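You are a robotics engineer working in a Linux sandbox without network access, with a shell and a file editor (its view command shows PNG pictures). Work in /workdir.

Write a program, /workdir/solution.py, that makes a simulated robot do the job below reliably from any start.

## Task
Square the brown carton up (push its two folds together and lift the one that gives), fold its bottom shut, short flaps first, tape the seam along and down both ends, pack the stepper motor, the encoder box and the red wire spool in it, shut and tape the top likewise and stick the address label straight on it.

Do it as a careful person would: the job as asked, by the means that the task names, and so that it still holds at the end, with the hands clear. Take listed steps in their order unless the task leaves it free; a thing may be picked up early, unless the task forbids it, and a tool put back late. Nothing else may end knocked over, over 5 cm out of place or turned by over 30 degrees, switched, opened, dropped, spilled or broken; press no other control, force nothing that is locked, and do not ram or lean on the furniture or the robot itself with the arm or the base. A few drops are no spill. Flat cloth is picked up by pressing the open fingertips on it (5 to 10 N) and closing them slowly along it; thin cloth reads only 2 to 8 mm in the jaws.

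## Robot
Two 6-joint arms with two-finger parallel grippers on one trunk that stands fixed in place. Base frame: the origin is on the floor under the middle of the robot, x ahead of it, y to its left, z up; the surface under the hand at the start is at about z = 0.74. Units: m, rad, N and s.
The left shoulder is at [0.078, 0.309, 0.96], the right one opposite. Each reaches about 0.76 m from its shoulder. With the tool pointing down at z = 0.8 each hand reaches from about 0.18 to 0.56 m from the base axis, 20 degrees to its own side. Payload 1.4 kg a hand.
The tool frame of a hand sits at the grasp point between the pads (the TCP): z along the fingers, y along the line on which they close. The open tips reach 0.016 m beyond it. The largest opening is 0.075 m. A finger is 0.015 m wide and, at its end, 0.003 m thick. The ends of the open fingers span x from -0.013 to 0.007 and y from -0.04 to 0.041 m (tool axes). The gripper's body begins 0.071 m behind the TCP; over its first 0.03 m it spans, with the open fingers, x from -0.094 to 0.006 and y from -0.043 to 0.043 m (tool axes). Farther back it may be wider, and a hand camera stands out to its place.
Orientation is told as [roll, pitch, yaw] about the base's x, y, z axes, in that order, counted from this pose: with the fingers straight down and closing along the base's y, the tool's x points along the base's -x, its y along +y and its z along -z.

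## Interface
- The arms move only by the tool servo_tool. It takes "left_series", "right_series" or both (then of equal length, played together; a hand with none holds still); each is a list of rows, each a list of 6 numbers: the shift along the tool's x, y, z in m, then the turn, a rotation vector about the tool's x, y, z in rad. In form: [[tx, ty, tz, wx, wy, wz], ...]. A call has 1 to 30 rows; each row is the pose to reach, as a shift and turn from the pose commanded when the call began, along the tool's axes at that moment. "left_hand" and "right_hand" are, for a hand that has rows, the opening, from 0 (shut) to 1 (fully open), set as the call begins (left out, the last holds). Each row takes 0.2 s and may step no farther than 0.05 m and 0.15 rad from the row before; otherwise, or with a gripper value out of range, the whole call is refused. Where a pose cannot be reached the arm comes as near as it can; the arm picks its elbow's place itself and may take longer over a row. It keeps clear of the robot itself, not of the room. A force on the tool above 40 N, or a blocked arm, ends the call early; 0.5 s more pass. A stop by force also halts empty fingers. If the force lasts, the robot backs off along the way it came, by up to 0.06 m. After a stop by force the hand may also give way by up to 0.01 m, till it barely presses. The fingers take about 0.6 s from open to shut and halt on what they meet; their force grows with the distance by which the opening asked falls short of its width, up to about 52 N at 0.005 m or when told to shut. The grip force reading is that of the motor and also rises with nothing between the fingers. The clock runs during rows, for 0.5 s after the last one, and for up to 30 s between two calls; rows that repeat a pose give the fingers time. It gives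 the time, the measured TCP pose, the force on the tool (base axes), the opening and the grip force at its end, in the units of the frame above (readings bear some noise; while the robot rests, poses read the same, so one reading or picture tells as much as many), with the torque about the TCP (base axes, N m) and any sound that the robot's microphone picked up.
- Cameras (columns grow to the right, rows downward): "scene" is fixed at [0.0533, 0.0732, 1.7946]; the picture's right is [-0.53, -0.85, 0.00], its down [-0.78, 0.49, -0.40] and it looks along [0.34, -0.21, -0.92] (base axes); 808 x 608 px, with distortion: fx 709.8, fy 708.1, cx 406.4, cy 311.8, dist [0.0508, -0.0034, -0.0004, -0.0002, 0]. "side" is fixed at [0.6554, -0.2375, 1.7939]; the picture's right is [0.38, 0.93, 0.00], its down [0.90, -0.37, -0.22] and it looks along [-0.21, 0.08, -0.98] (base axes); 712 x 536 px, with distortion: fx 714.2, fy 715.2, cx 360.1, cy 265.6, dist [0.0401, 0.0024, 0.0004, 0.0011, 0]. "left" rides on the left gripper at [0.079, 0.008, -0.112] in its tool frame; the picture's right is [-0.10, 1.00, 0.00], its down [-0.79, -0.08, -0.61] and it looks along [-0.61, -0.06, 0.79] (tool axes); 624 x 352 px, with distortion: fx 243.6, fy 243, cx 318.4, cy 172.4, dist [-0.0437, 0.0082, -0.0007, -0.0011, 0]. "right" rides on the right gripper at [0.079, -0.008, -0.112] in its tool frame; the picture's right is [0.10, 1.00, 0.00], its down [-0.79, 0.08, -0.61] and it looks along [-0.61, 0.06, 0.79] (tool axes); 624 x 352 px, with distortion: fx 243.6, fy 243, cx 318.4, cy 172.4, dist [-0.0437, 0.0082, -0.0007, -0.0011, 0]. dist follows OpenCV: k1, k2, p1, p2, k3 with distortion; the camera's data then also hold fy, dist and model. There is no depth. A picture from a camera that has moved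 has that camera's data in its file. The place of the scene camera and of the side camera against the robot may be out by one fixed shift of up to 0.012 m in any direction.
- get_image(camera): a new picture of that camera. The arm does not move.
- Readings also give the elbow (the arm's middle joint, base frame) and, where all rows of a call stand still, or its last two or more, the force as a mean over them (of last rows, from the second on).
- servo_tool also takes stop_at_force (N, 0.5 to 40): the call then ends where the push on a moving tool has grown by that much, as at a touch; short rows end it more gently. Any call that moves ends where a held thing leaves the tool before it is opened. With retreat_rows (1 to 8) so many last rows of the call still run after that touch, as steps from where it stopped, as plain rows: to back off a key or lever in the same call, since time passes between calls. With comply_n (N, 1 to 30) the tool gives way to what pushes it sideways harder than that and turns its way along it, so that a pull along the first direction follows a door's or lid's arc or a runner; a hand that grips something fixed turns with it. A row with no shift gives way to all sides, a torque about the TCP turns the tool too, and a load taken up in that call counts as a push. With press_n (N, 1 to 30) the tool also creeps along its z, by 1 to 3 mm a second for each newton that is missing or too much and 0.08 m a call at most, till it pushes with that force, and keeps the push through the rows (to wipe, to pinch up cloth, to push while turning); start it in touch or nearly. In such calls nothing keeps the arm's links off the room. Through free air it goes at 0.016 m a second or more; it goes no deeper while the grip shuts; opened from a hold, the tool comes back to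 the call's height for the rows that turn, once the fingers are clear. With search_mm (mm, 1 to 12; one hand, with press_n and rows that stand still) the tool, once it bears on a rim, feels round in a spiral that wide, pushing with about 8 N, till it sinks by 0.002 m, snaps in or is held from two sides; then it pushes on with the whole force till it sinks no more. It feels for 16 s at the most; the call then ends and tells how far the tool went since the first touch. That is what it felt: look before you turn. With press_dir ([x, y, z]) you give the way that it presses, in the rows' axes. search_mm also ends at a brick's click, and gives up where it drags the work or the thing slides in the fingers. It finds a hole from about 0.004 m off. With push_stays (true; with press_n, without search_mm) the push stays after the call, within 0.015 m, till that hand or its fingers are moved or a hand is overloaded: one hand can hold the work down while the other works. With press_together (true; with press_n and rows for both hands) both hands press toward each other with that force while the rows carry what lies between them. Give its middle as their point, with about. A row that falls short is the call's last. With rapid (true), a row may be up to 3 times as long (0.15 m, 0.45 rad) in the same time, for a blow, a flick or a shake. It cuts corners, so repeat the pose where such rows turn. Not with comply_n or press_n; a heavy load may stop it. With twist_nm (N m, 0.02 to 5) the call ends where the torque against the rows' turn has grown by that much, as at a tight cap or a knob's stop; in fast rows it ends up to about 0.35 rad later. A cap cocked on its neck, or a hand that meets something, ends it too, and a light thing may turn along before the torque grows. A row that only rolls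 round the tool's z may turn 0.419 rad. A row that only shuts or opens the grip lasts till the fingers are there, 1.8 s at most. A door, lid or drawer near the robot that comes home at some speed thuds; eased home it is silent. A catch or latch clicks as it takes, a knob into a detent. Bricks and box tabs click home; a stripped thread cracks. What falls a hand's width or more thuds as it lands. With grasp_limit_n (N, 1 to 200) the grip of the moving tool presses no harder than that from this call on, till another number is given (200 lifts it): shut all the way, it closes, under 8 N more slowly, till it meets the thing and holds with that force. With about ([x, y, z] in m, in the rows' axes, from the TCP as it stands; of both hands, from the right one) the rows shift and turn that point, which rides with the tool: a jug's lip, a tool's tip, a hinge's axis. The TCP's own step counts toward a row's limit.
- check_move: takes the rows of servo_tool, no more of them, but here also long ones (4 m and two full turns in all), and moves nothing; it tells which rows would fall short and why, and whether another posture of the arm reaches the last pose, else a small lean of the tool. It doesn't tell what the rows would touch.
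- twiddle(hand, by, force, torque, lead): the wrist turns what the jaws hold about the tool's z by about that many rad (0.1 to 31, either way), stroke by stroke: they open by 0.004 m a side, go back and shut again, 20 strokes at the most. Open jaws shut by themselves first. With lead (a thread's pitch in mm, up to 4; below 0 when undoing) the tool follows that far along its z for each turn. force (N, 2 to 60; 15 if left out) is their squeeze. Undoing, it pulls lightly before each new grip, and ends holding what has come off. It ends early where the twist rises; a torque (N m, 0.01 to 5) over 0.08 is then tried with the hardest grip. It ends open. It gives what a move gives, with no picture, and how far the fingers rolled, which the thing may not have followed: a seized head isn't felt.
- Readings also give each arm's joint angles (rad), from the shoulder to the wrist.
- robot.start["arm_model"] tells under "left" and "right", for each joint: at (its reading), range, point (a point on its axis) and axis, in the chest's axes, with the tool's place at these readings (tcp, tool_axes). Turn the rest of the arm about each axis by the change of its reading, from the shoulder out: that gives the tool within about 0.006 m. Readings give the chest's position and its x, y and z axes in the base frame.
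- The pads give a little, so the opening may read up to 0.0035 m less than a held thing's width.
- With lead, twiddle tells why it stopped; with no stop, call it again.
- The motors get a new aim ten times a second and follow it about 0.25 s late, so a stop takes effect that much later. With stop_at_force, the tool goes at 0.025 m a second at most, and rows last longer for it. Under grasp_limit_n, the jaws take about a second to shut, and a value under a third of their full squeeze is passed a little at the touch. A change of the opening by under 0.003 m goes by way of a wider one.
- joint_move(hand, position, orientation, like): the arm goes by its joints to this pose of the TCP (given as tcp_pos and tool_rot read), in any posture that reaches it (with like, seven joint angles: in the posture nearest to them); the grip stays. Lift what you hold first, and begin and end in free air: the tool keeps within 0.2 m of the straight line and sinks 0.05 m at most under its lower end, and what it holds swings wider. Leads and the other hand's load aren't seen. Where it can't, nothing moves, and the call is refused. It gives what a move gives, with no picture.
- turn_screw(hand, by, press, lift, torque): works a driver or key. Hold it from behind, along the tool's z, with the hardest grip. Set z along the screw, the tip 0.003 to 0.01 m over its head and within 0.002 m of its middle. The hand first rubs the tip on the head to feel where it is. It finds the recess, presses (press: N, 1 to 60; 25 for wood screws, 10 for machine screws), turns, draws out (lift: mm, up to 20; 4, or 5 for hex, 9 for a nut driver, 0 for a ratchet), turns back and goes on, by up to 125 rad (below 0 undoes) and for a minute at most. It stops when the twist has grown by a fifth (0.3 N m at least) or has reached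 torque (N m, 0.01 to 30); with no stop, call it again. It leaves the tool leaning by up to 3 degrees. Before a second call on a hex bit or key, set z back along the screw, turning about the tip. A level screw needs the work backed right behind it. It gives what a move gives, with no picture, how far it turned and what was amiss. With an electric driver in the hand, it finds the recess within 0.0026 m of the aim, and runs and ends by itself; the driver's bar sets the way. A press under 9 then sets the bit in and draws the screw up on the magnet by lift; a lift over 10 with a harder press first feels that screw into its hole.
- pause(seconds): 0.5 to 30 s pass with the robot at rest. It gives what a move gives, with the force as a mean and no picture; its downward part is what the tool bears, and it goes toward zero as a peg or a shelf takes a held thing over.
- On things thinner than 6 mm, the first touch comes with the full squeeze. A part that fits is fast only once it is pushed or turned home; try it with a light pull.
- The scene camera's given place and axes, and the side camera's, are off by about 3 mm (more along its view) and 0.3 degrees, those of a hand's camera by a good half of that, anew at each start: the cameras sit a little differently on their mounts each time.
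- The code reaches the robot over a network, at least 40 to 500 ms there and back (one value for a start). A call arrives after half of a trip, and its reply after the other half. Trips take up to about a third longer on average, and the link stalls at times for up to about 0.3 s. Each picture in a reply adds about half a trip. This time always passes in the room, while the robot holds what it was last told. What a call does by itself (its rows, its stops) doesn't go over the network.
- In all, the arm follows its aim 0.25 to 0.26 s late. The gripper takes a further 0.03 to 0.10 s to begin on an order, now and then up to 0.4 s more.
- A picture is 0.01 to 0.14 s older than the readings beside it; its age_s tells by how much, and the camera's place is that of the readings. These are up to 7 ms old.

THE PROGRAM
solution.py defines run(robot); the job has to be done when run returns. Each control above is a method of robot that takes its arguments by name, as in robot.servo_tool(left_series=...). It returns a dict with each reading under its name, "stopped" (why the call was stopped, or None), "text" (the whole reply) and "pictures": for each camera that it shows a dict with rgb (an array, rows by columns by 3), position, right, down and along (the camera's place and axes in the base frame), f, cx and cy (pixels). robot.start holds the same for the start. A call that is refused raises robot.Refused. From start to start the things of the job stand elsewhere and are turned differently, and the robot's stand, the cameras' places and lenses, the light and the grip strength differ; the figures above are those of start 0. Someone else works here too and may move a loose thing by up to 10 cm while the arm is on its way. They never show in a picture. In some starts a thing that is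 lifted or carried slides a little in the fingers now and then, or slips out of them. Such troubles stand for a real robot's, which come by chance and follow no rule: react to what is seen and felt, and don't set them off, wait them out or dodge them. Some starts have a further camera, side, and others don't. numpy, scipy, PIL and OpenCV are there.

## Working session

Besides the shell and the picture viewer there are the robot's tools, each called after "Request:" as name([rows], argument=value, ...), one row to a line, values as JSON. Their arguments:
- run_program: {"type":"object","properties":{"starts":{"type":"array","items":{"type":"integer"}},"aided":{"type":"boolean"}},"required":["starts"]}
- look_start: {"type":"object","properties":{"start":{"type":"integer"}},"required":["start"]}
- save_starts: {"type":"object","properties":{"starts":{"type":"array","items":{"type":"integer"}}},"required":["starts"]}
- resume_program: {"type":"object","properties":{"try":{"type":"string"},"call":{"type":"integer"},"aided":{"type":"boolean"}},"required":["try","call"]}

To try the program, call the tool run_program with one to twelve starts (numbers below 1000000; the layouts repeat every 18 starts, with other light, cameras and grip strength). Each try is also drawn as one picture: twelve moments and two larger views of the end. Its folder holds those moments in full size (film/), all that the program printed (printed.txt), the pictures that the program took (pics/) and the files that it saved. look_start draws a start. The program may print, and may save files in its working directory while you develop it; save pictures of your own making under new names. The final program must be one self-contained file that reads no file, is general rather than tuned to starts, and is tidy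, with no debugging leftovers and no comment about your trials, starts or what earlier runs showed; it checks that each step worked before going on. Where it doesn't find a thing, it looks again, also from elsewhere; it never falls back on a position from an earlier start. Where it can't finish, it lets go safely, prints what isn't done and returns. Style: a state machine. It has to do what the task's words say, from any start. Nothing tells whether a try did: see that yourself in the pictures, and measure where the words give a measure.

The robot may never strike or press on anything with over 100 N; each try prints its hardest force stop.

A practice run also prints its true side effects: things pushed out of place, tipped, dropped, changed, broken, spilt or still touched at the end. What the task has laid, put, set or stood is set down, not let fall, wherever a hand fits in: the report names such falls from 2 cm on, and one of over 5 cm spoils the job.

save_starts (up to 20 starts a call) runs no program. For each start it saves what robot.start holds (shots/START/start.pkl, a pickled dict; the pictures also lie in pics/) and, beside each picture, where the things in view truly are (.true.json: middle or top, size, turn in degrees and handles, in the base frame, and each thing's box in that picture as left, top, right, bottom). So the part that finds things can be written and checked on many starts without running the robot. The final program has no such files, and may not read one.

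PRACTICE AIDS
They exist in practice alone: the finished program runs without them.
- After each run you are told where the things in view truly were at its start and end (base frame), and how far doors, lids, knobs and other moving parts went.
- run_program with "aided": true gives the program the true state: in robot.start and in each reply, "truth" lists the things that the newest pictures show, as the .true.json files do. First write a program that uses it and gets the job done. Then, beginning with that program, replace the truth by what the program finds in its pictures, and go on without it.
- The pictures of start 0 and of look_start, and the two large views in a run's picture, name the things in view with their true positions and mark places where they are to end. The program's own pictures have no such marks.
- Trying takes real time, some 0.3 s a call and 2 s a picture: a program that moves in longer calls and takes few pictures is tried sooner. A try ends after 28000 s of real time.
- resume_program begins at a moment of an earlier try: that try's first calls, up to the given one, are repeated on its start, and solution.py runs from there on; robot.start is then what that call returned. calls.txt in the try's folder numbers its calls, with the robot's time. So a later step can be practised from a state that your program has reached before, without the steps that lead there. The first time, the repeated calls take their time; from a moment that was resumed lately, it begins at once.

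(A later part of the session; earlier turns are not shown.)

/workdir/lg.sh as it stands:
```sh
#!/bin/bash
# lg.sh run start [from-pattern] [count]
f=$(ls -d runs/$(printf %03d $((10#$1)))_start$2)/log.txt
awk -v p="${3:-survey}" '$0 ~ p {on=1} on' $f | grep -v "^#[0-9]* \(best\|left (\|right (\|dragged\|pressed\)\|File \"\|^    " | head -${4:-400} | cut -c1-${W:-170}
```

```bash
cd /workdir; cat src/dev.py; cat src/bot.py
```

```text
import os, sys, time, pickle, glob, traceback
np.set_printoptions(precision=3, suppress=True, linewidth=220)
FROM = None
try: START = int(os.getcwd().split('start')[-1])
except ValueError: START = -1
say = print
if START >= 0:
    LOG = open('log.txt', 'w', buffering=1)
    def print(*a, **k): say(*a, file=LOG, **k)
class Rec:
    def __init__(self, robot):
        self.r = robot; self.start = robot.start; self.Refused = robot.Refused; self.n = 0; self.truth = {}; self.pics = []; self.saves = []; self.log = {}; self.bot = None
        self.take(robot.start)
    def take(self, r):
        self.fresh = {x['name'].replace('brown carton ', ''): x for x in r.get('truth') or []}
        self.truth.update(self.fresh)
    def __getattr__(self, k):
        f = getattr(self.r, k)
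        def g(**kw):
            r = f(**kw); self.n += 1; self.take(r)
            self.log[self.n] = dict(now={a: v for a, v in (self.bot.now if k == 'get_image' else r).items() if a not in ('pictures', 'truth')}, truth=dict(self.truth), fresh=list(self.fresh), flaws={s: o.copy() for s, o in self.bot.flaws.items()})
            if k == 'get_image': self.pics.append((self.n, kw['camera'], getattr(self.bot, 'tag', '')))
            if r.get('stopped'): print('#%d STOPPED %s' % (self.n, r['stopped'][8:62]))
            for line in r.get('text', '').split('\n'):
                if 'out of reach' in line or 'would meet' in line or ('heard' in line and 'rip' not in line): print('#%d NOTE %s' % (self.n, line[:160]))
            return r
        return g
    def save(self):
        pickle.dump(dict(log=self.log, start=self.start0, pictures=self.pictures, pics=self.pics, saves=self.saves), open('state.pkl', 'wb'))
LAST = ['']
def cs(b):
    s = cs0(b); same = s == LAST[0]; LAST[0] = s
    return '=' if same else s
def cs0(b):
    T = b.robot.fresh; s = ''
    c = T.get('brown carton')
    if c: s += 'C%s y%d t%d ' % (ints(1e3 * V(*c['centre'])), c['yaw'], c['tilt'])
    for n in sorted(T):
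        if 'now' in T[n] and (n == 'right wall' or 'wall' not in n) and (abs(T[n]['now']) > 2 or 'wall' in n): s += ''.join(w[0] for w in n.split())[:2] + ':%d ' % T[n]['now']
    return s
def ints(v): return ','.join('%d' % round(x) for x in v)
def show(b, tag='', sides=SIDES, truth=True):
    s = '#%d %s' % (b.robot.n, tag)
    for side in sides:
        if abs(b.pose(side)[1, 3]) < .48 or b.pose(side)[2, 3] < .96: s += ' |%s %s lag %s F %s' % (side[0], ints(1e3 * tip_of(b.pose(side))), ints(b.lag(side) * 1e3), ints(b.now[side + '_force']))
    print(s + (' |' + cs(b) if truth else ''))
def describe(T):
    z = T[:3, 2]; y = heading(z); t = math.acos(-z[2]); r = rotvec(tilted(y, t).T @ T[:3, :3])[2]
    return '(%d %d %d)' % (deg(y), deg(t), deg(r))
def true_flat(T):
    bw, lw = T['back wall'], T['left wall']; u = unit((np.array(bw['pivot']) - lw['pivot']) * [1, 1, 0]); C = np.array(bw['pivot']) - .19 * u
    return V(C[0], C[1], heading(-u))
def true_box(T):
    """carton frame: x right wall -> left wall, y front -> back, z bottom -> top"""
    f = np.array(T['brown carton']['centre']); B = np.array(T['right wall']['pivot']); z = -unit(T['right wall']['axis'])
    k = np.array(T['back wall']['centre'])
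    x = unit(np.array(T['left wall']['pivot']) - T['back wall']['pivot']); x = unit(x - z * (z @ x))
    return frame((f + k) / 2, np.column_stack([x, np.cross(z, x), z]))
def layout(n):
    import json
    T = {}
    for f in glob.glob('/workdir/shots/*/pics/*.true.json'):
        if int(f.split('/')[3]) % 18 == n % 18: T.update({t['name']: t for t in json.load(open(f))['things']})
    return T
X0 = [.22, .17, .22, .22, .32, .32, .27, .27, .37, .22, .27, .17, .27, .32, .22, .32, .27, .22]
GY = [-.561, -.511, -.561, -.511, -.511, -.561, -.561, -.611, -.511, -.511, -.511, -.561, -.661, -.611, -.611, -.611, -.561, -.661]
def true_pose(t): return on_table(*t['centre'][:2], rad(t['yaw']))
def plain(v): return ('NT', type(v).__name__, *v) if hasattr(v, '_fields') else [plain(x) for x in v] if isinstance(v, list) else v
def unplain(v): return globals()[v[1]](*v[2:]) if isinstance(v, tuple) and v[:1] == ('NT',) else [unplain(x) for x in v] if isinstance(v, list) else v
def harness(robot, cls, main):
    rec = Rec(robot); t0 = time.time(); now = robot.start
    if FROM:
        old = pickle.load(open(glob.glob('/workdir/runs/%03d_start%d/state.pkl' % (FROM[0], START))[0], 'rb'))
        rec.start = dict(old['start'], pictures=old['pictures']); rec.n = FROM[1]; rec.saves = [s for s in old['saves'] if s[0] <= FROM[1]]
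        rec.truth = dict(old['log'][FROM[1]]['truth']); rec.take(now)
    rec.start0 = {k: v for k, v in rec.start.items() if k != 'pictures'}; rec.pictures = rec.start['pictures']
    job = cls(rec); rec.bot = b = job.bot
    def mark(tag):
        rec.saves.append((rec.n, tag, pickle.dumps(({k: plain(v) for k, v in job.__dict__.items() if k not in ('bot', 'eyes', 'mark', 'views')}, (b.flaws, {k: tuple(v) for k, v in b.holding.items()}), b.sent, b.now if 'pictures' not in b.now else {k: v for k, v in b.now.items() if k != 'pictures'}, job.eyes.errors, job.eyes.doubt, job.eyes.cast))))
        print('== #%d t=%.0f %s' % (rec.n, b.now['t'], tag)); rec.save()
    job.mark = mark
    if FROM:
        s = [s for s in rec.saves if s[0] == FROM[1]][0]; d, (b.flaws, b.holding), b.sent, b.now, job.eyes.errors, job.eyes.doubt, job.eyes.cast = pickle.loads(s[2]); job.__dict__.update({k: unplain(v) for k, v in d.items()}); rec.saves = [x for x in rec.saves if x[0] < FROM[1]]; b.holding = {k: Held(*v) for k, v in b.holding.items()}
    try: main(job)
    except Exception: print(''.join(l for l in traceback.format_exc().splitlines(True)[-9:] if '^^' not in l and '~~' not in l)); say('FAILED')
    finally: mark('end'); print('real %.0f s, sim %.0f' % (time.time() - t0, b.now['t']))
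def true_places(b):
    T = dict(layout(START)); T.update(b.robot.truth); x0, gy = X0[START % 18], GY[START % 18]; pl = lambda n, d=0: V(*T[n]['centre'][:2], rad(T[n]['yaw'] + d))
    o = {GUN: pl('red tape gun') if 'red tape gun' in T else V(x0 + .224, gy, rad(10)), LABEL: pl('address label', -90), **{n: pl(n) for n in ITEMS}}
    try:
        o[FLAT] = true_flat(T); B = true_box(T); x = B[:3, 0] * np.sign(B[1, 0]); o[CARTON] = V(B[0, 3], B[1, 3], heading(x))
    except Exception: pass
    return o
PER = {FLAT: 180, ENCODER: 180, MOTOR: 90, SPOOL: 1, CARTON: 180}
def perr(n, p, t): return '%d,%d,%d' % (*((p[:2] - t[:2]) * 1e3).round(), round(deg(wrap(p[2] - t[2], rad(PER.get(n, 360))))))
class Dev(Job):
    P = {}; TROUBLES = 7; troubles = 0
    def recover(self): self.troubles += 1; self.note('RECOVER'); Job.recover(self)
    def note(self, *a): show(self.bot, ' '.join('%.3f' % x if isinstance(x, float) else ints(1e3 * x) if isinstance(x, np.ndarray) else str(x) for x in a))
    def trace(self, name, fit):
        t = true_places(self.bot).get(name)
        print('#%d fit %s share %.2f err %s %s%s' % (self.bot.robot.n, name, fit.share, perr(name, fit.numbers, t) if t is not None else '-', np.degrees(fit.numbers[3:]).round().astype(int) if len(fit.numbers) > 3 else '', cs(self.bot) if name == CARTON else ''))
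    def roller_note(self, S, place, point):
        b = self.bot; g = b.robot.fresh.get('red tape gun'); G = b.pose('right') @ inv(b.holding['right'].grasp)
        print('#%d roll aim %s lean %d at %s F %s%s %s|%s' % (b.robot.n, ints(1e3 * V(*point[:2])), point[2], ints(1e3 * place), ints(S[:3, :3].T @ b.now['right_force']),
              ' err %s' % ints(1e3 * S[:3, :3].T @ (g['centre'] - apply(G, [0, 0, .029]))) if g else '', ' '.join(w for w in ('rip', 'snap') if any(w in l for l in b.now['text'].split('\n') if l.startswith('heard'))), cs(b)))
    def label_note(self):
        t = self.bot.robot.fresh.get('address label'); self.note('label', {k: v for k, v in t.items() if k not in ('box', 'name', 'size')} if t else '')
    def drive(self, state, until=None, most=60):
        state = state or self.state
        for _ in range(most):
            self.state = state; self.mark(state)
            if state == until or state is None: return
            self.bot.tag = state; state = self.step(state)
            if self.troubles > self.TROUBLES: print('TOO MUCH TROUBLE'); return
            if self.state == 'survey' and self.places:
                T = true_places(self.bot); print(' '.join('%s:%s' % (n[:3], perr(n, p, T[n])) for n, p in self.places.items() if n in T))


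FLAWS = 13


class Trouble(Exception):
    """A step did not come off."""


class Bot:
    """Absolute, true poses on top of the relative servo_tool rows: readings and aims are corrected for the arms' flaws."""

    def __init__(self, robot):
        self.robot, self.now = robot, robot.start
        self.arm = {s: Arm(robot.start, s) for s in SIDES}
        self.flaws = {s: np.zeros(FLAWS) for s in SIDES}
        self.sent = {s: self.reading(s) for s in SIDES}
        self.heard, self.holding, self.adrift = '', {}, set()

    def reading(self, side):
        R = Rotation.from_euler('xyz', self.now[side + '_tool_rot']).as_matrix() @ R_DOWN
        return frame(self.now[side + '_tcp_pos'], R)

    def read_angles(self, side):
        return self.arm[side].angles(self.now[side + '_joint angles'])

    def offset(self, side, q):
        return self.arm[side].slips(q) @ self.flaws[side]

    def angles(self, side):
        q = self.read_angles(side)
        return q + self.offset(side, q)

    def pose(self, side):
        return self.arm[side].pose(self.angles(side))

    def aim(self, side):
        q = self.arm[side].solve(self.sent[side])[0]
        return self.arm[side].pose(q + self.offset(side, q))

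    def lag(self, side):
        return self.aim(side)[:3, 3] - self.pose(side)[:3, 3]

    def opening(self, side):
        return self.now[side + '_finger_gap']

    @staticmethod
    def fill(rows, legs, step, turn):
        """Adds to each hand's rows as many as the longest leg needs."""
        count = max(1, math.ceil(max(max(d / step, a / turn) for d, a in (gap(*leg) for leg in legs.values())) - 1e-6))
        for side, (A, B) in legs.items():
            rows[side] += [between(A, B, (i + 1) / count) for i in range(count)]

    def play(self, paths, jolts, grips=None, rest=0, **options):
        """Runs through the joint angles, one set a row; a hand whose path is shorter waits at its end.

        A touch on something hard can jolt a hand enough to stop it; so many times the move then goes gently on."""
        count, goals = max(map(len, paths.values())) + rest, {}
        for side, path in paths.items():
            q = true = np.array(path)[np.minimum(np.arange(count), len(path) - 1)]
            for _ in range(3):
                q = true - self.offset(side, q)
            goals[side] = self.arm[side].pose(self.arm[side].within(q))
        done, before, stopped = 0, dict(self.sent), None
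        while done < count:
            # A stop drops the aims of both hands, so a hand that was only holding still gets its aim back.
            goals.update({s: [before[s]] * count for s in SIDES if s not in goals and self.sent[s] is not before[s]})
            rows, passed = {s: [self.sent[s]] for s in goals}, []
            while len(passed) < 30 and done < count:
                self.fill(rows, {s: (rows[s][-1], goals[s][done]) for s in goals}, 0.008 if stopped and not passed else 0.048, 0.145)
                passed += [done] * (len(rows[side]) - len(passed) - 2) + [done + 1]
                done += 1
            stopped = self.send({s: poses[1:31] for s, poses in rows.items()}, grips or {}, options)
            if not stopped:
                done = passed[:30][-1]
                continue
            where = re.search(r'row (\d+) \((\w+) hand\): (the held thing left|the force on the tool)', stopped)
            jolts -= 1
            if not where or (jolts < 0 if 'force' in where[3] else where[2] in self.holding or jolts < -4):
                raise Trouble('a move ended early: %s' % stopped)
            done = ([0, 0] + passed)[int(where[1])]

    def send(self, rows, grips, options):
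        """One call with these poses; tells why it ended early, if it did."""
        args = dict(options)
        for side, poses in rows.items():
            steps = [inv(self.sent[side]) @ T for T in poses]
            args[side + '_series'] = [[float(x) for x in (*D[:3, 3], *rotvec(D[:3, :3]))] for D in steps]
            if side in grips:
                args[side + '_hand'] = float(np.clip(grips[side] / OPEN, 0, 1))
        try:
            self.now = self.robot.servo_tool(**args)
        except self.robot.Refused as why:
            raise Trouble('a move was refused: %s' % why)
        self.heard += ''.join(line for line in self.now['text'].split('\n') if line.startswith('heard'))
        stopped, short = self.now['stopped'], re.search(r'out of reach\D*(\d+)', self.now['text'])
        if stopped:
            self.sent, self.adrift = {s: self.reading(s) for s in SIDES}, set(SIDES)
        else:
            self.sent.update({s: poses[int(short[1]) - 1 if short else -1] for s, poses in rows.items()})
            self.adrift |= set(rows if short else ())
        return stopped or short and 'out of reach'

    def listen(self):
        """What was heard since this was last asked."""
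        heard, self.heard = self.heard, ''
        return heard

    def retune(self, side):
        """After a stop the aim is only roughly known; a move by the joints, in free air, sets it anew."""
        for T in (self.sent[side], self.reading(side)):
            if side in self.adrift:
                turn = Rotation.from_matrix(T[:3, :3] @ R_DOWN).as_euler('xyz')
                with suppress(self.robot.Refused):
                    self.now = self.robot.joint_move(hand=side, position=T[:3, 3].tolist(), orientation=turn.tolist(), like=self.now[side + '_joint angles'])
                    self.sent[side] = T
                    self.adrift.remove(side)

    def move(self, ways, speed=0.15, **options):
        """Straight lines through the way points; two hands pass theirs at the same time."""
        ways = {s: [w] if np.ndim(w) == 2 else list(w) for s, w in ways.items()}
        rows = {s: [self.aim(s)] for s in ways}
        for k in range(max(len(w) for w in ways.values())):
            self.fill(rows, {s: (rows[s][-1], w[min(k, len(w) - 1)]) for s, w in ways.items()}, 0.2 * speed, min(0.13, 0.9 * speed))
        self.play({s: self.arm[s].solve(np.array(r[1:]))[0] for s, r in rows.items()}, 2, **options)

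    def swing(self, ways, speed=0.22, **options):
        """Evenly in the joints through the given sets of angles."""
        paths = {}
        for side, stops in ways.items():
            arm = self.arm[side]
            stops = [arm.solve(self.aim(side))[0]] + list(stops)
            fine = np.concatenate([np.linspace(a, b, 2 + int(80 * np.abs(b - a).max()))[1:] for a, b in zip(stops, stops[1:])])
            last, paths[side] = self.aim(side), []
            for q, following in zip(fine, arm.pose(fine[1:])):
                d, a = gap(last, following)
                if d > 0.2 * speed or a > 0.135:
                    last = arm.pose(q)
                    paths[side].append(q)
            paths[side].append(fine[-1])
        self.play(paths, 0, **options)

    def grip(self, grips, rows=4, **options):
        self.move({s: self.aim(s) for s in grips}, grips=grips, rest=rows - 1, **options)

    def settle(self, goals, speed=0.1):
        """Takes up what the soft arms lack of these poses."""
        self.move({s: shifted(self.aim(s), T[:3, 3] - self.pose(s)[:3, 3]) for s, T in goals.items()}, speed)
```

```bash
cd /workdir; W=200 ./lg.sh 50 12 "label" 30; ls runs/050_start12; tail -30 runs/050_start12/log.txt | cut -c1-200
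```

```text
== #439 t=959 take_label
#442 fit label feeder share 0.94 err 0,-2,0 
#442 label (9 65 -89) (168 65 -89) -0.448 |l 557,41,848 lag 1,2,-3 F -14,3,0 |=
take_label: a pose is out of reach
#442 RECOVER |l 557,41,848 lag 1,2,-3 F -14,3,0 |=
== #445 t=973 take_label
#447 fit label feeder share 1.00 err 0,-5,0 
#447 label (8 65 -89) (168 65 -89) -0.502 |l 526,23,849 lag 0,-1,-3 F -4,2,0 |C497,-107,787 y-56 t90 bb:90 bt:90 fb:90 ft:90 lb:89 lt:90 rt:90 
take_label: a pose is out of reach
#447 RECOVER |l 526,23,849 lag 0,-1,-3 F -4,2,0 |=
== #450 t=985 take_label
#452 fit label feeder share 0.98 err 0,-4,0 
#452 label (8 65 -89) (168 65 -89) -0.471 |l 528,19,849 lag -2,1,-5 F 3,-1,2 |C497,-107,787 y-56 t90 bb:90 bt:90 fb:90 ft:90 lb:89 lt:90 rt:90 rw:88 
take_label: a pose is out of reach
#452 RECOVER |l 528,19,849 lag -2,1,-5 F 3,-1,2 |=
== #455 t=998 take_label
#457 fit label feeder share 0.97 err 0,-4,0 
#457 label (8 65 -89) (168 65 -89) -0.487 |l 521,10,846 lag 0,-2,-2 F -3,3,0 |C497,-107,787 y-56 t90 bb:90 bt:90 fb:90 ft:90 lb:89 lt:90 rt:90 
take_label: a pose is out of reach
#457 RECOVER |l 521,10,846 lag 0,-2,-2 F -3,3,0 |=
== #460 t=1010 take_label
#462 fit label feeder share 0.96 err -1,-4,0 
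#462 label (9 65 -89) (168 65 -89) -0.495 |l 520,10,846 lag 1,0,-2 F -7,7,0 |=
take_label: a pose is out of reach
#462 RECOVER |l 520,10,846 lag 1,0,-2 F -7,7,0 |=
== #465 t=1022 take_label
#467 fit label feeder share 0.99 err -1,-4,0 
#467 label (8 65 -89) (168 65 -89) -0.510 |l 521,8,850 lag 0,0,-5 F 2,-2,1 |=
take_label: a pose is out of reach
#467 RECOVER |l 521,8,850 lag 0,0,-5 F 2,-2,1 |=
calls.txt
film
film.png
log.txt
pics
printed.txt
solution.py
state.pkl
take_label: a pose is out of reach
#452 RECOVER |l 528,19,849 lag -2,1,-5 F 3,-1,2 |=
== #455 t=998 take_label
#457 fit label feeder share 0.97 err 0,-4,0 
#457 label (8 65 -89) (168 65 -89) -0.487 |l 521,10,846 lag 0,-2,-2 F -3,3,0 |C497,-107,787 y-56 t90 bb:90 bt:90 fb:90 ft:90 lb:89 lt:90 rt:90 
take_label: a pose is out of reach
#457 RECOVER |l 521,10,846 lag 0,-2,-2 F -3,3,0 |=
== #460 t=1010 take_label
#462 fit label feeder share 0.96 err -1,-4,0 
#462 label (9 65 -89) (168 65 -89) -0.495 |l 520,10,846 lag 1,0,-2 F -7,7,0 |=
take_label: a pose is out of reach
#462 RECOVER |l 520,10,846 lag 1,0,-2 F -7,7,0 |=
== #465 t=1022 take_label
#467 fit label feeder share 0.99 err -1,-4,0 
#467 label (8 65 -89) (168 65 -89) -0.510 |l 521,8,850 lag 0,0,-5 F 2,-2,1 |=
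take_label: a pose is out of reach
#467 RECOVER |l 521,8,850 lag 0,0,-5 F 2,-2,1 |=
== #470 t=1035 take_label
#472 fit label feeder share 0.97 err -1,-4,0 
#472 label (8 65 -89) (168 65 -89) -0.515 |l 520,10,846 lag 0,-1,-1 F -7,7,0 |=
take_label: a pose is out of reach
#472 RECOVER |l 520,10,846 lag 0,-1,-1 F -7,7,0 |=
== #475 t=1047 take_label
#477 fit label feeder share 0.96 err 0,-4,0 
#477 label (8 65 -89) (168 65 -89) -0.476 |l 519,9,846 lag 1,-1,-1 F -2,1,1 |=
take_label: a pose is out of reach
#477 RECOVER |l 519,9,846 lag 1,-1,-1 F -2,1,1 |=
TOO MUCH TROUBLE
== #480 t=1060 end
real 1622 s, sim 1060
```

```bash
cd /workdir; cat src/kin.py src/plan.py
```

```text
import copy
import math
import re
from contextlib import suppress
from collections import Counter, namedtuple
from functools import lru_cache
import numpy as np
import cv2
from scipy.spatial.distance import cdist
from scipy.spatial.transform import Rotation

rad, deg = math.radians, math.degrees
EX, EY, EZ = np.eye(3)
R_DOWN = np.diag([-1.0, 1.0, -1.0])
SIDES = ('left', 'right')
OTHER = {'left': 'right', 'right': 'left'}
OUT = {'left': 1, 'right': -1}
TABLE = 0.74
OPEN = 0.075


def V(*a):
    return np.array(a, float)


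def norm(v):
    return float(np.linalg.norm(v))


def unit(v):
    return np.asarray(v, float) / norm(v)


def wrap(a, period=2 * math.pi):
    return (a + period / 2) % period - period / 2


def rot(w):
    return cv2.Rodrigues(np.asarray(w, float))[0]


def rotvec(R):
    return Rotation.from_matrix(R).as_rotvec()


def about(axis, a):
    """The turn about a coordinate axis, for one angle or a stack of them."""
    i, j = (axis + 1) % 3, (axis + 2) % 3
    R = np.zeros(np.shape(a) + (3, 3))
    R[..., axis, axis], R[..., i, i], R[..., j, j], R[..., j, i], R[..., i, j] = 1, np.cos(a), np.cos(a), np.sin(a), -np.sin(a)
    return R


def Rx(a):
    return about(0, a)


def Ry(a):
    return about(1, a)


def Rz(a):
    return about(2, a)


def frame(p=(0, 0, 0), R=np.eye(3)):
    T = np.zeros(np.broadcast_shapes(np.shape(p)[:-1], np.shape(R)[:-2]) + (4, 4))
    T[..., :3, :3], T[..., :3, 3], T[..., 3, 3] = R, p, 1
    return T


def inv(T):
    return frame(-T[:3, :3].T @ T[:3, 3], T[:3, :3].T)


def apply(T, P):
    return np.asarray(P, float) @ T[:3, :3].T + T[:3, 3]


def shifted(T, *d):
    return frame(T[..., :3, 3] + np.ravel(d), T[..., :3, :3])


def heading(v):
    return math.atan2(v[1], v[0])


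def level(a):
    return V(math.cos(a), math.sin(a), 0)


def axes_zy(z, y):
    z = unit(z)
    y = unit(y - z * (z @ y))
    return np.column_stack([np.cross(y, z), y, z])


def tilted(yaw, tilt, roll=0.0):
    """Tool axes that point `tilt` out of the vertical towards the heading `yaw`."""
    return Rz(yaw) @ Ry(-tilt) @ R_DOWN @ Rz(roll)


def tip_at(p, R):
    return frame(np.asarray(p) - 0.016 * R[..., 2], R)


def tip_of(T):
    return apply(T, [0, 0, 0.016])


def on_table(x, y, yaw=0.0, lift=0.0):
    return frame([x, y, TABLE + lift], Rz(yaw))


def between(A, B, t):
    w = rotvec(A[:3, :3].T @ B[:3, :3])
    return frame(A[:3, 3] + t * (B[:3, 3] - A[:3, 3]), A[:3, :3] @ rot(t * w))


def gap(A, B):
    return norm(A[:3, 3] - B[:3, 3]), norm(rotvec(A[:3, :3].T @ B[:3, :3]))


class Arm:
    """Closed-form kinematics of one arm: a turntable, three parallel hinges and a two-axis wrist."""
    JOINTS = [0, 1, 3, 4, 5, 6]
    STIFFNESS = V(80, 80, 80, 10, 10, 10)

    def __init__(self, start, side):
        model = start['arm_model'][side]
        chest = frame(start['chest position'], np.array(start['chest axes']).T)
        mirror = math.copysign(1, model['axis'][0][2])
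        self.sign = V(mirror, 1, 1, 1, mirror, mirror)
        q = self.angles(model['at'])
        pts = apply(chest, np.array(model['point'])[self.JOINTS])
        self.lo, self.hi = np.sort([self.angles(ends) for ends in np.array(model['range']).T], axis=0)
        self.hi[2] = min(self.hi[2], rad(156))
        self.base = V(pts[0, 0], pts[0, 1], pts[1, 2])
        flat = (pts - self.base) @ Rz(q[0])
        upper, fore = flat[2] - flat[1], flat[3] - flat[2]
        self.ahead, self.upper, self.fore = flat[1, 0], norm(upper), norm(fore)
        self.bend = math.atan2(fore[0], fore[2]) - q[1] - q[2]
        self.drop = -(Ry(q[1:4].sum() - math.pi).T @ (flat[4] - flat[3]))[2]
        self.wrist = np.zeros(3)
        self.wrist = apply(inv(frame(apply(chest, model['tcp']), self.pose(q)[:3, :3])), self.joints(q)[3])

    def angles(self, readings):
        return self.sign * (np.array(readings)[self.JOINTS] - [0, 0, 0, 0, math.pi / 2, 0])

    def joints(self, q):
        """Shoulder, elbow, wrist hinge and wrist centre, for one set of angles or a stack of them."""
        q = np.asarray(q)
        out = np.stack([np.cos(q[..., 0]), np.sin(q[..., 0]), 0 * q[..., 0]], -1)
        points = [self.base + self.ahead * out]
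        slope = np.cumsum(q[..., 1:4], -1) + [0, self.bend, 0]
        for k, length in enumerate((self.upper, self.fore, self.drop)):
            points.append(points[-1] + length * (out * np.sin(slope[..., k, None]) + EZ * np.cos(slope[..., k, None])))
        return np.array(points)

    def pose(self, q):
        q = np.asarray(q)
        R = about(2, q[..., 0]) @ about(1, q[..., 1:4].sum(-1) - math.pi) @ about(0, -q[..., 4]) @ about(2, -q[..., 5]) @ R_DOWN
        return frame(self.joints(q)[3] - R @ self.wrist, R)

    def solve(self, T):
        """Joint angles for a pose or a stack of poses, and the room (rad) left to the nearest limit."""
        T = np.asarray(T)
        R = T[..., :3, :3]
        w = T[..., :3, 3] + R @ self.wrist - self.base
        q1 = np.arctan2(w[..., 1], w[..., 0])
        out = np.stack([np.cos(q1), np.sin(q1), 0 * q1], -1)
        side = np.stack([-np.sin(q1), np.cos(q1), 0 * q1], -1)
        lateral = np.einsum('...i,...ij->...j', side, R)
        q5 = -np.arcsin(np.clip(lateral[..., 2], -1, 1))
        q6 = np.arctan2(lateral[..., 0], lateral[..., 1])
        pitch = np.arctan2((out * R[..., 2]).sum(-1), R[..., 2, 2]) % (2 * math.pi)
        r = np.hypot(w[..., 0], w[..., 1]) - self.ahead - self.drop * np.sin(pitch)
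        h = w[..., 2] - self.drop * np.cos(pitch)
        c = (r * r + h * h - self.upper ** 2 - self.fore ** 2) / (2 * self.upper * self.fore)
        elbow = np.arccos(np.clip(c, -1, 0.98))
        q2 = np.arctan2(r, h) - np.arctan2(self.fore * np.sin(elbow), self.upper + self.fore * np.cos(elbow))
        q3 = elbow - self.bend
        q = np.stack([q1, q2, q3, pitch - q2 - q3, q5, q6], -1)
        room = np.minimum(q - self.lo, self.hi - q).min(-1)
        return q, np.minimum(room, 4 * (0.97 - c))

    def slips(self, q):
        """What each of the arm's flaws adds to the joint angles in this posture, or a stack of them.

        The flaws: six offsets of the joints, three tilts and three shifts of the mount, and a wrist that reads unevenly."""
        T, (shoulder, elbow, hinge, wrist) = self.pose(q), self.joints(q)
        out = about(2, q[..., 0])[..., 0]
        side, fixed = np.cross(EZ, out), [axis + 0 * out for axis in (EX, EY, EZ)]
        axes = [(fixed[2], self.base), (side, shoulder), (side, elbow), (side, hinge), (np.cross(side, wrist - hinge) / self.drop, wrist),
                (T[..., :3, 2], wrist), (fixed[0], self.base), (fixed[1], self.base), (out, shoulder)]
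        motions = np.stack([np.concatenate([np.cross(axis, T[..., :3, 3] - point), 0.2 * axis], -1) for axis, point in axes]
                           + [np.concatenate([axis, 0 * axis], -1) for axis in fixed], -2)
        joints = motions[..., :6, :]
        mount = np.linalg.solve(joints @ joints.swapaxes(-1, -2) + 4e-5 * np.eye(6), joints @ motions[..., 6:, :].swapaxes(-1, -2))
        own = np.eye(6) + 0 * mount
        return np.concatenate([own, mount, own[..., 4:5] * np.sin(q[..., 4, None, None])], -1)

    def within(self, q):
        return np.clip(q, self.lo + 0.03, self.hi - 0.03)

    def loaded(self, T, force, point=(0, 0, 0.016)):
        """The aim with which the soft arm stays at T while these points of the hand exert these forces."""
        q = self.solve(T)[0]
        here = apply(self.pose(q), point)
        torque = V(*[np.sum((apply(self.pose(q + d), point) - here) * force) for d in 1e-4 * np.eye(6)]) / 1e-4
        # An aim that lies too far beyond the hand would count as a blocked arm.
        return self.pose(q + torque / self.STIFFNESS * min(1, 0.095 / max(gap(T, self.pose(q + torque / self.STIFFNESS))[0], 1e-6)))


# The hand as balls in the tool frame: x, y, z, radius, and the share of the opening by which the ball moves along y.
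FINGER = [(-.004, .013, .003), (.004, .013, .003), (.003, -.002, .004), (-.016, -.002, .004), (0, -.022, .007),
          (-.03, -.02, .006), (-.004, -.045, .011), (-.03, -.045, .011), (-.06, -.045, .008), (-.085, -.052, .008)]
HAND = np.array([(x, s * r, z, r, s / 2) for x, z, r in FINGER for s in (-1, 1)]
                + [(x, y, -.071, .014, 0) for x in (-.083, -.045, -.005) for y in (-.032, 0, .032)]
                + [(-.044, 0, z, .032, 0) for z in (-.1, -.135, -.166)]
                + [(x, 0, -.071 - .55 * x, .008, 0) for x in (.013, .027, .041, .055)] + [(.085, 0, -.117, .022, 0)])
LINK_RADII = V(.036, .036, .04, .035, .035, .035, .04)
NO_LOAD = np.zeros((0, 4))


def box(T, *half):
    return inv(T), V(*half)


# The trunk and its mast, with the room that the robot keeps round them by itself.
TRUNK = [box(frame([0, 0, .8]), .157, .44, .092), box(frame([-.02, 0, 1.3]), .07, .07, .6)]
TABLE_TOP = box(frame([.6, -.2, TABLE - .05]), .5, 1, .05)


def distances(points, boxes):
    """From each point to the nearest obstacle: a box, or a set of balls."""
    least = np.full(points.shape[:-1], 1.0)
    for where, size in boxes:
        if len(size) == 3:
            d = np.abs(apply(where, points)) - size
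            least = np.minimum(least, np.linalg.norm(np.maximum(d, 0), axis=-1) + np.minimum(d.max(-1), 0))
        else:
            least = np.minimum(least, (cdist(points.reshape(-1, 3), where) - size).min(1).reshape(least.shape))
    return least


def orientations(yaws, tilts, rolls):
    return np.array([tilted(rad(y), rad(t), rad(r)) for y in yaws for t in tilts for r in rolls])


ANY_WAY = orientations(range(-180, 180, 15), range(10, 81, 10), range(-180, 180, 20))


class Limb:
    """An arm with its hand at some opening and what that carries, as balls."""

    def __init__(self, arm, opening=0.0, load=NO_LOAD):
        self.arm = arm
        self.local = np.r_[HAND[:, :3] + np.outer(HAND[:, 4] * opening, EY), load[:, :3]]
        self.radii = np.r_[HAND[:, 3], load[:, 3], LINK_RADII]
        # The farther a ball lies from the fingertips, the more room it should keep.
        self.room = np.full(len(self.radii), 0.02)
        self.room[:len(HAND)] = np.clip(0.25 * np.hypot(HAND[:, 0], HAND[:, 2] - .016) - 0.002, 0.003, 0.02)
        self.tips = np.r_[HAND[:, 2] > -.01, np.ones(len(load)), 0 * LINK_RADII] > 0

    def balls(self, q):
        poses, (_, _, hinge, wrist) = self.arm.pose(q), self.arm.joints(q)
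        hand = np.einsum('nij,mj->nmi', poses[:, :3, :3], self.local) + poses[:, None, :3, 3]
        out = np.stack([np.cos(q[:, 0]), np.sin(q[:, 0]), 0 * q[:, 0]], -1)
        motor, fore = (out * np.sin(a)[:, None] + EZ * np.cos(a)[:, None] for a in (q[:, 1:4].sum(1) - math.pi / 2, q[:, 1] + q[:, 2]))
        links = [wrist + .03 * motor, wrist + .06 * motor] + [hinge - d * fore for d in (0, .06, .12, .18, .24)]
        return np.concatenate([hand, np.stack(links, 1)], 1)

    def body(self, q):
        """The arm in this posture as an obstacle."""
        return self.balls(q[None])[0], self.radii

    def clearance(self, q, boxes):
        return distances(self.balls(q), boxes) - self.radii

    def rate(self, poses, boxes, touching=True):
        """Joint angles and a mark for each pose: 1 is ample room in the joints and round the hand, 0 is none."""
        q, room = self.arm.solve(np.reshape(poses, (-1, 4, 4)))
        mark = np.minimum(room / 0.3, 1)
        ok = mark > -0.5
        if ok.any() and boxes:
            free = self.clearance(q[ok], boxes) / self.room
            mark[ok] = np.minimum(mark[ok], free[:, ~self.tips if touching else slice(None)].min(1))
        return q, mark

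    def chain(self, stations, keep=250):
        """One pose from each station (poses, boxes), so that all are well marked and the joints move little."""
        cost, chains, before = V(0), [[]], None
        for poses, boxes in stations:
            q, mark = self.rate(poses, boxes)
            own = 3 * (1 - mark) ** 2
            top = np.argsort(own, kind='stable')[:max(keep, np.sum(mark > 0.6))]
            total = cost[:, None] + (np.zeros(len(top)) if before is None else ((before[:, None] - q[top]) ** 2).sum(-1))
            chains = [chains[j] + [(poses[i], mark[i])] for i, j in zip(top, total.argmin(0))]
            cost, before = total.min(0) + own[top], q[top]
        chain = chains[int(cost.argmin())]
        return [T for T, _ in chain], min(m for _, m in chain)

    def route(self, start, goal, boxes):
        """Sets of joint angles that lead from start to goal well clear of the obstacles."""
        ends = np.minimum(self.clearance(np.array([start, goal]), boxes), 0.03)

        def cost(a, b):
            a, b = np.broadcast_arrays(a, b)
            q = a[..., None, :] + np.linspace(0, 1, 12)[:, None] * (b - a)[..., None, :]
            q = q.reshape(-1, 6)
            away = [np.linalg.norm((q - end) * [.5, .5, .4, .2, .2, .1], axis=1)[:, None] for end in (start, goal)]
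            need = np.minimum(np.minimum(ends[0] + 0.15 * away[0], ends[1] + 0.15 * away[1]), 0.03)
            lack = np.maximum(need - self.clearance(q, boxes), 0).max(1).reshape(a.shape[:-1] + (-1,)).max(-1)
            return np.linalg.norm((b - a) * [2, 2, 1.5, 1, 1, 1], axis=-1) + 1e4 * lack ** 2, lack

        def near(q):
            T = self.arm.pose(q)
            steps = [h * EZ - b * T[:3, 2] - r * level(q[0]) for h, b, r in (
                (.06, 0, 0), (.13, 0, 0), (.2, 0, .04), (0, .06, 0), (.06, .08, 0), (.06, 0, .08), (.13, 0, .1), (.25, .05, .1))]
            steps += [V(0, y, h) for y in (-.1, .1) for h in (.03, .14)]
            return np.r_[[q], self.arm.within(self.arm.solve(np.array([shifted(T, d) for d in steps]))[0])]
        if cost(start, goal)[1] < 0.004:
            return [goal]
        first, last = near(start), near(goal)
        for attempt in range(3):
            legs = cost(start, first[:, None]), cost(first[:, None], last), cost(last[None], goal)
            total, lack = sum(c for c, _ in legs), np.maximum(np.maximum(legs[0][1], legs[1][1]), legs[2][1])
            i, j = np.unravel_index(total.argmin(), total.shape)
            if lack[i, j] < 0.012 + 0.006 * attempt:
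                return [first[i], last[j], goal]
            shake = np.random.default_rng(attempt).normal(0, 0.35, (2, 16, 6))
            first, last = (np.r_[[q], self.arm.within(q + d)] for q, d in zip((first[i], last[j]), shake))
        raise Trouble('no free way for the arm')
```

View /workdir/runs/050_start12/film.png

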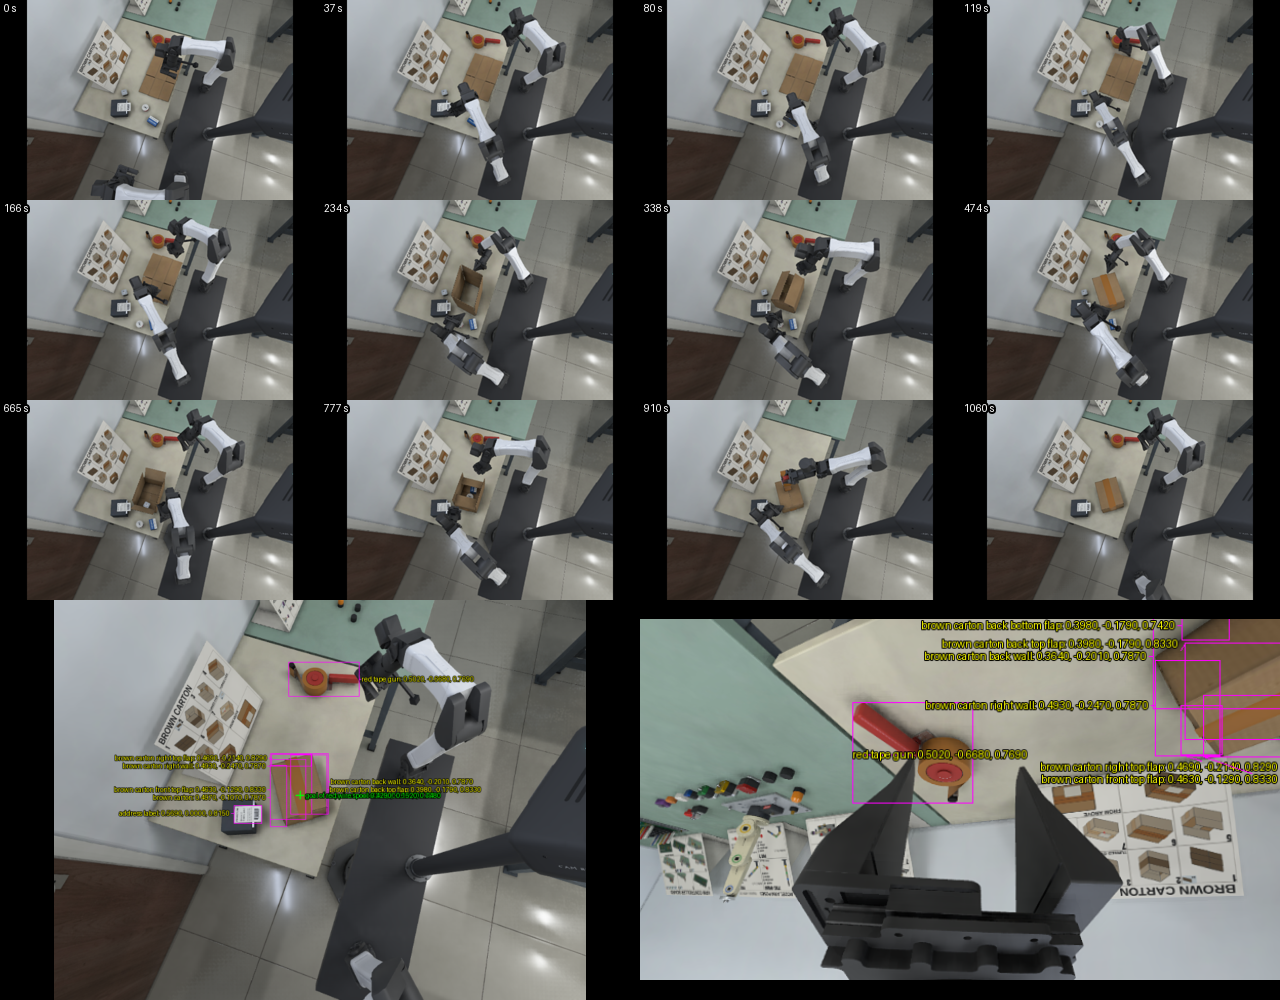

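```bash
cd /workdir; cat tools/base.py; cat tools/p2.py; cat src/carton.py; grep -n "LABEL" src/find.py
```

```text
import os,sys,glob,pickle,json,time
for f in ('kin','bot','plan','see','find','carton','job'): exec(open('/workdir/src/%s.py'%f).read())
np.set_printoptions(precision=3,suppress=True,linewidth=220)
class Fake:
    Refused=KeyError
    def __init__(s,start): s.start=start
def shot(s): return pickle.load(open(f'/workdir/shots/{s}/start.pkl','rb'))
def describe(T):
    z = T[:3, 2]; y = heading(z); t = math.acos(-z[2]); r = rotvec(tilted(y, t).T @ T[:3, :3])[2]
    return '(%d %d %d)' % (deg(y), deg(t), deg(r))
def draw(view,parts,col=(0,255,0),im=None,gain=None):
    if im is None:
        im=view.rgb[:,:,::-1].astype(np.float32); im=np.clip(im*(gain or 130/im.mean()),0,255); im[view.hidden>0]=im[view.hidden>0]*.7+[60,0,0]; im=im.astype(np.uint8).copy()
    if len(parts):
        for p in view.outline(parts,3): cv2.circle(im,(int(round(p[3])),int(round(p[4]))),0,col,-1)
    return im
def sheet(ims,cols,scale=1,name='/workdir/v/a.png'):
    h=max(i.shape[0] for i in ims); w=max(i.shape[1] for i in ims)
    ims=[cv2.copyMakeBorder(i,0,h-i.shape[0],0,w-i.shape[1],0) for i in ims]; ims+=[ims[0]*0]*(-len(ims)%cols)
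    cv2.imwrite(name,cv2.resize(np.vstack([np.hstack(ims[i:i+cols]) for i in range(0,len(ims),cols)]),None,fx=scale,fy=scale,interpolation=cv2.INTER_AREA if scale<1 else cv2.INTER_CUBIC))
def label(im,t): return cv2.putText(im,str(t),(3,16),0,.6,(0,255,255),2)
exec(open('/workdir/src/dev.py').read())
class Replay:
    """Rebuilds the views of a try: r=Replay(30,9); r.views(tag)"""
    Refused=KeyError
    def __init__(s,n,start=None):
        s.dir=glob.glob('/workdir/runs/%03d_start%s'%(n,'*' if start is None else start))[0]; s.d=pickle.load(open(s.dir+'/state.pkl','rb'))
        s.no=int(s.dir.split('start')[-1]); s.files=sorted(f for f in glob.glob(s.dir+'/pics/*.png') if '/000_' not in f)
        s.start=dict(s.d['start']); s.start['pictures']=s.d.get('pictures') or {f.split('_')[-1][:-4]:s.load(f) for f in glob.glob(s.dir+'/pics/000_*.png')}
        s.bot=Bot(s); s.eyes=Eyes(s.bot); s.truth=s.d['log'][max(s.d['log'])]['truth']
    def load(s,f):
        c=json.load(open(f[:-4]+'.json')); c['rgb']=cv2.imread(f)[:,:,::-1].copy(); return c
    def get_image(s,camera): return dict(pictures={camera:s.load(s.file)})
    def view(s,k):
        n,cam,tag=s.d['pics'][k]; s.file=s.files[k]; assert cam in s.file.split('/')[-1]
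        s.bot.now=s.d['log'][n]['now']; v=s.eyes.shoot(cam); v.n=n; v.tag=tag; v.truth=s.d['log'][n]['truth']; return v
    def views(s,*tags): return [s.view(k) for k,p in enumerate(s.d['pics']) if not tags or p[2] in tags]
def restore(r,n):
    """a Dev job in the state of the last mark before call n of replay r"""
    j=Dev(r); s=[s for s in r.d['saves'] if s[0]<=n][-1]
    d,(j.bot.flaws,hold),j.bot.sent,j.bot.now,j.eyes.errors,j.eyes.doubt,j.eyes.cast=pickle.loads(s[2])
    j.__dict__.update({k:unplain(v) for k,v in d.items()}); j.bot.holding={k:Held(*v) for k,v in hold.items()}; r.bot,r.eyes=j.bot,j.eyes; r.n=n; r.fresh={}
    return j
def slope_of(view,p):
    ray=V(*p[:2],TABLE+.02)-view.pose[:3,3]; return deg(math.acos(-ray[2]/norm(ray)))
exec(open('/workdir/tools/base.py').read())
b=Bot(Fake(shot(1))); limb=Limb(b.arm['left'],0)
for x in (.365,.38,.43,.46):
  for yaw in (90,105,122,130,143):
    c=Carton(STANDING,True,np.r_[x,-.155,rad(yaw),0,[math.pi/2]*4]); o=''
    for turn in (0,24,-24):
      for roll in (90,-90):
        R=Ry(rad(-17))@tilted(math.pi+rad(turn),rad(75),rad(roll))
        m=[limb.rate([c.lid()@frame([.025,.04*side,0])@frame([x_,0,z],R) for x_,z in ((.03,.07),(.035,.035),(.046,.014),(.086,.014),(.11,.075))],TRUNK+c.boxes())[1].min() for side in (-1,1)]
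        o+=' | %d/%d %5.2f %5.2f'%(turn,roll,*m)
    print(x,yaw,o)


STANDING, LYING, UPENDED = 0, -math.pi / 2, -math.pi
# The walls and their flaps, by number.
END, FAR_SIDE = {'left': 0, 'right': 2}, 1


class Carton(namedtuple('Carton', 'stance sealed numbers')):
    """The opened carton. Its x runs along its length and its z to the end that is worked on; the other end may be sealed.

    The stance is its turn about x; the numbers are x, y, yaw, shear and the folds of the four flaps at that end."""

    def changed(self, **values):
        numbers = self.numbers.copy()
        for name, value in values.items():
            numbers[{'place': slice(0, 3), 'shear': 3, 'folds': slice(4, 8)}[name]] = value
        return self._replace(numbers=numbers)

    def slack(self):
        """Whether nothing keeps it square yet."""
        return not self.sealed and self.numbers[4] < 0.5

    def leaning(self, shear):
        """The lying carton at another shear, with its lower wall where it is."""
        shift = SHORT * (math.sin(shear) - math.sin(self.numbers[3])) * level(self.numbers[2])
        return self.changed(place=self.numbers[:3] + shift, shear=shear)

    def turned(self, stance):
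        """The half sealed carton in another stance, filling the same room."""
        shift = FLAP / 2 * (math.sin(stance) - math.sin(self.stance)) * level(self.numbers[2] + math.pi / 2)
        return self._replace(stance=stance).changed(place=self.numbers[:3] + shift)

    def walls(self):
        """The middle of each wall's inner face, with x pointing out."""
        shear = self.numbers[3]
        across = SHORT * level(math.pi / 2 + shear)
        return [frame(LONG * EX, Rz(shear)), frame(-across, Rz(-math.pi / 2)), frame(-LONG * EX, Rz(math.pi + shear)), frame(across, Rz(math.pi / 2))]

    def panels(self):
        """Walls and flaps in the carton's own frame."""
        panels = []
        for k, wall in enumerate(self.walls()):
            width = LONG if k % 2 else SHORT
            panels.append((wall @ frame([BOARD / 2, 0, 0]), V(BOARD / 2, width, WALL / 2)))
            for end, fold in ((1, self.numbers[4 + k]), (-1, self.sealed * math.pi / 2)):
                hinge = wall @ frame([0, 0, end * WALL / 2], Ry(-end * fold))
                panels.append((hinge @ frame([BOARD / 2, 0, end * FLAP / 2]), V(BOARD / 2, width - .002, FLAP / 2)))
        return panels

    def grounded(self, T):
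        """The pose, raised or lowered until the carton rests on the table."""
        low = min((T @ P)[2, 3] - np.abs((T @ P)[2, :3]) @ half for P, half in self.panels())
        return shifted(T, 0, 0, TABLE - low)

    def pose(self):
        return self.grounded(on_table(*self.numbers[:3]) @ frame(R=Rx(self.stance)))

    def rim(self):
        return self.pose() @ frame([0, 0, WALL / 2])

    def lid(self):
        return self.rim() @ frame([0, 0, BOARD])

    def floor(self):
        return self.pose() @ frame([0, 0, BOARD - WALL / 2])

    def hinge(self, k, fold):
        """A flap's frame at its hinge: z runs up the flap and x out of its outer face."""
        return self.pose() @ self.walls()[k] @ frame([0, 0, WALL / 2], Ry(-fold))

    def boxes(self):
        T = self.pose()
        return [box(T @ P, *half) for P, half in self.panels()]

    def model(self, spread):
        return Model(lambda numbers: solids(self._replace(numbers=numbers).boxes()), like_card, self.numbers, spread)
103:GUN, LABEL, LEAFLET, FLAT, CARTON = 'tape gun', 'label feeder', 'leaflet', 'flat carton', 'carton'
118:    LABEL: Kind([part(-.037, 0, .037, .06, .059, .037), part(0, 0, .075, .0475, .031, .001)],
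145:    return solids(boxes_of(name, place))[name == LABEL:]
148:LIKENESS = {FLAT: like_card, GUN: like_red, LABEL: like_paper, ENCODER: like_thing, SPOOL: like_thing, MOTOR: like_thing}
221:    for name in (GUN, LABEL, LEAFLET, ENCODER, SPOOL, MOTOR):
225:        free &= clear_of(name, places[name], 0.06 if name == GUN else -0.01 if name == LABEL else 0.012)
```

```bash
cd /workdir; for s in 7 8 9 11 13 14 15 16 17; do grep -h "label (\|lay (\|rub (" runs/050_start$s/log.txt | cut -c1-60 | tr '\n' ' '; echo; done; for s in 0 1 2 4 6; do grep -h "label (\|lay (\|rub (" runs/049_start$s/log.txt | cut -c1-60 | tr '\n' ' '; echo; done; cat tools/all.sh; cat tools/simx.py | head -80
```

```text
#559 label (-31 70 -89) (144 70 -89) -0.392 |l 576,-48,847 l #565 lay (-97 56 -101) 0.919 -0.071 |l 555,-84,866 lag -1,1, #567 rub (75 19 0) 1.000 |l 432,-104,898 lag 2,1,-2 F -10,5, #578 rub (0 19 0) 1.000 |r 379,-288,941 lag -2,1,2 F 2,0,2 | 
#520 label (-22 75 89) (180 75 89) 1.000 |l 659,153,847 lag  #527 lay (-50 57 89) 1.000 1.000 |l 649,155,884 lag -1,1,3 F #529 rub (75 19 0) 1.000 |l 463,-99,899 lag 0,1,2 F 1,0,-3 | #540 rub (0 19 0) 1.000 |r 406,-285,942 lag -2,-1,3 F 0,1,0  
#448 label (0 75 89) (180 75 89) 1.000 |l 536,132,856 lag -1 #454 lay (-53 57 89) 1.000 1.000 |l 493,109,886 lag -2,2,2 F #456 rub (75 19 0) 1.000 |l 437,-103,900 lag -1,-1,-2 F 0,2, #467 rub (0 19 0) 1.000 |r 375,-290,941 lag -2,0,3 F 1,0,-1  
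#678 label (12 75 89) (180 75 89) 0.909 |l 462,147,856 lag 0 #684 lay (-60 57 89) 0.696 0.489 |l 423,104,889 lag -1,0,1 F #686 rub (75 19 0) 1.000 |l 395,-101,900 lag 1,0,-2 F 1,0,2  #697 rub (0 19 0) 1.000 |r 328,-287,944 lag -3,0,0 F 2,0,0 | 
#516 label (2 65 -89) (180 65 -89) 0.222 |l 627,22,839 lag 1 #523 lay (-56 48 -89) 1.000 1.000 |l 601,-33,880 lag -1,-1,4 #526 rub (75 19 0) 1.000 |l 436,-100,898 lag 1,2,3 F 1,0,-4  #538 rub (0 19 0) 1.000 |r 375,-286,944 lag -2,-1,0 F 2,0,0  
#497 label (-7 70 -89) (156 70 -89) 0.959 |l 522,89,856 lag  #503 lay (-84 54 -98) 1.000 0.267 |l 481,36,887 lag -2,1,-1  #505 rub (75 19 0) 1.000 |l 429,-106,897 lag 1,-1,-2 F 2,0,1 #516 rub (0 19 0) 1.000 |r 372,-291,941 lag -2,0,3 F 1,0,1 | 
#453 label (-22 65 -89) (144 65 -89) 0.540 |l 599,91,849 lag #459 lay (-97 51 -102) 1.000 0.256 |l 568,27,883 lag -1,1,1  #461 rub (75 19 0) 1.000 |l 432,-101,899 lag 0,-1,-3 F -3,2, #472 rub (0 19 0) 1.000 |r 380,-289,942 lag -3,2,2 F 1,0,1 | 
#503 label (4 65 -89) (156 65 -89) 0.222 |l 550,77,853 lag 1 #509 lay (-83 49 -98) 1.000 0.594 |l 527,19,884 lag -1,1,2 F #511 rub (75 19 0) 1.000 |l 432,-102,899 lag 1,-2,-1 F -4,3, #522 rub (0 19 0) 1.000 |r 378,-287,943 lag -2,1,1 F 3,0,0 | 
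#618 label (-23 70 -89) (168 70 -89) 1.000 |l 551,65,848 lag #624 lay (-69 53 -94) 1.000 0.876 |l 502,28,884 lag -2,1,2 F #626 rub (75 19 0) 1.000 |l 437,-104,900 lag 0,-1,-1 F -1,2, #637 rub (0 19 0) 1.000 |r 376,-285,942 lag -3,-2,3 F 1,1,0  

#472 label (10 75 89) (-156 75 89) 1.000 |l 492,169,856 lag  #478 lay (-30 59 97) -0.066 0.317 |l 452,168,886 lag -2,0,2  #480 rub (75 19 0) 1.000 |l 332,-143,898 lag -2,0,-1 F 1,-1, 



#!/bin/bash
cd /workdir; a=${@:-$(seq 0 17)}; echo $a | tr ' ' '\n' | xargs -P2 -I{} sh -c "python3 tools/sim.py {} > /tmp/sim{}.txt 2>&1"
for n in $a; do grep -v "^tap\|^real\|File \"\|Traceback" /tmp/sim$n.txt | sed 's/== #.*//' | tr '\n' ' ' | sed 's/--- start//; s/take //g; s/red wire //g; s/stepper //g; s/ box//g; s/  */ /g' | cut -c1-${W:-300}; echo; done | grep .
PERT=V(*map(float,os.environ.get('PERT','0,0,0').split(',')))*[.001,.001,rad(1)]
def _ex(s,guesses=None,sides=SIDES,**k):
    if guesses: s.carton=guesses[0] if len(guesses)<4 and guesses is not s.doubts and not(len(guesses)==3 and s.state=='fold_long') else s.carton
    if getattr(s,'carried',0): s.carton=s.carton.changed(place=s.carton.numbers[:3]+PERT); s.carried=0
    for side in sides: s.look(side, s.carton.pose()[:3,3], (.36,.4), 45, -OUT[side]*rad(60))
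Dev.examine=_ex
_carry=Dev.carry
def _c(s,*a): s.carried=1; return _carry(s,*a)
Dev.carry=_c
Dev.roller_note=lambda s,*a:None
Dev.label_note=lambda s,*a:None
_take=Dev.take
def _t(s,side,name,*a): Sim.W=WIDTH[name]; return _take(s,side,name,*a)
Dev.take=_t
Dev.stance_seen=lambda s:s.carton.stance
Dev.seam_taped=lambda s:True
Dev.check_label=lambda s:'tidy'
Bot.listen=lambda s:'rip'*5
without=lambda v,p:v
Eyes.fit=lambda s,v,m,*a:Fit(m[0].guess,1,0,0,0,0)
Dev.accept=lambda s,n,f:0.0
find_items=lambda e,v,areas:{n:Fit(0,0,0,0,0,0) for n in areas}
search=lambda *a:(V(0,0,0),0)
```

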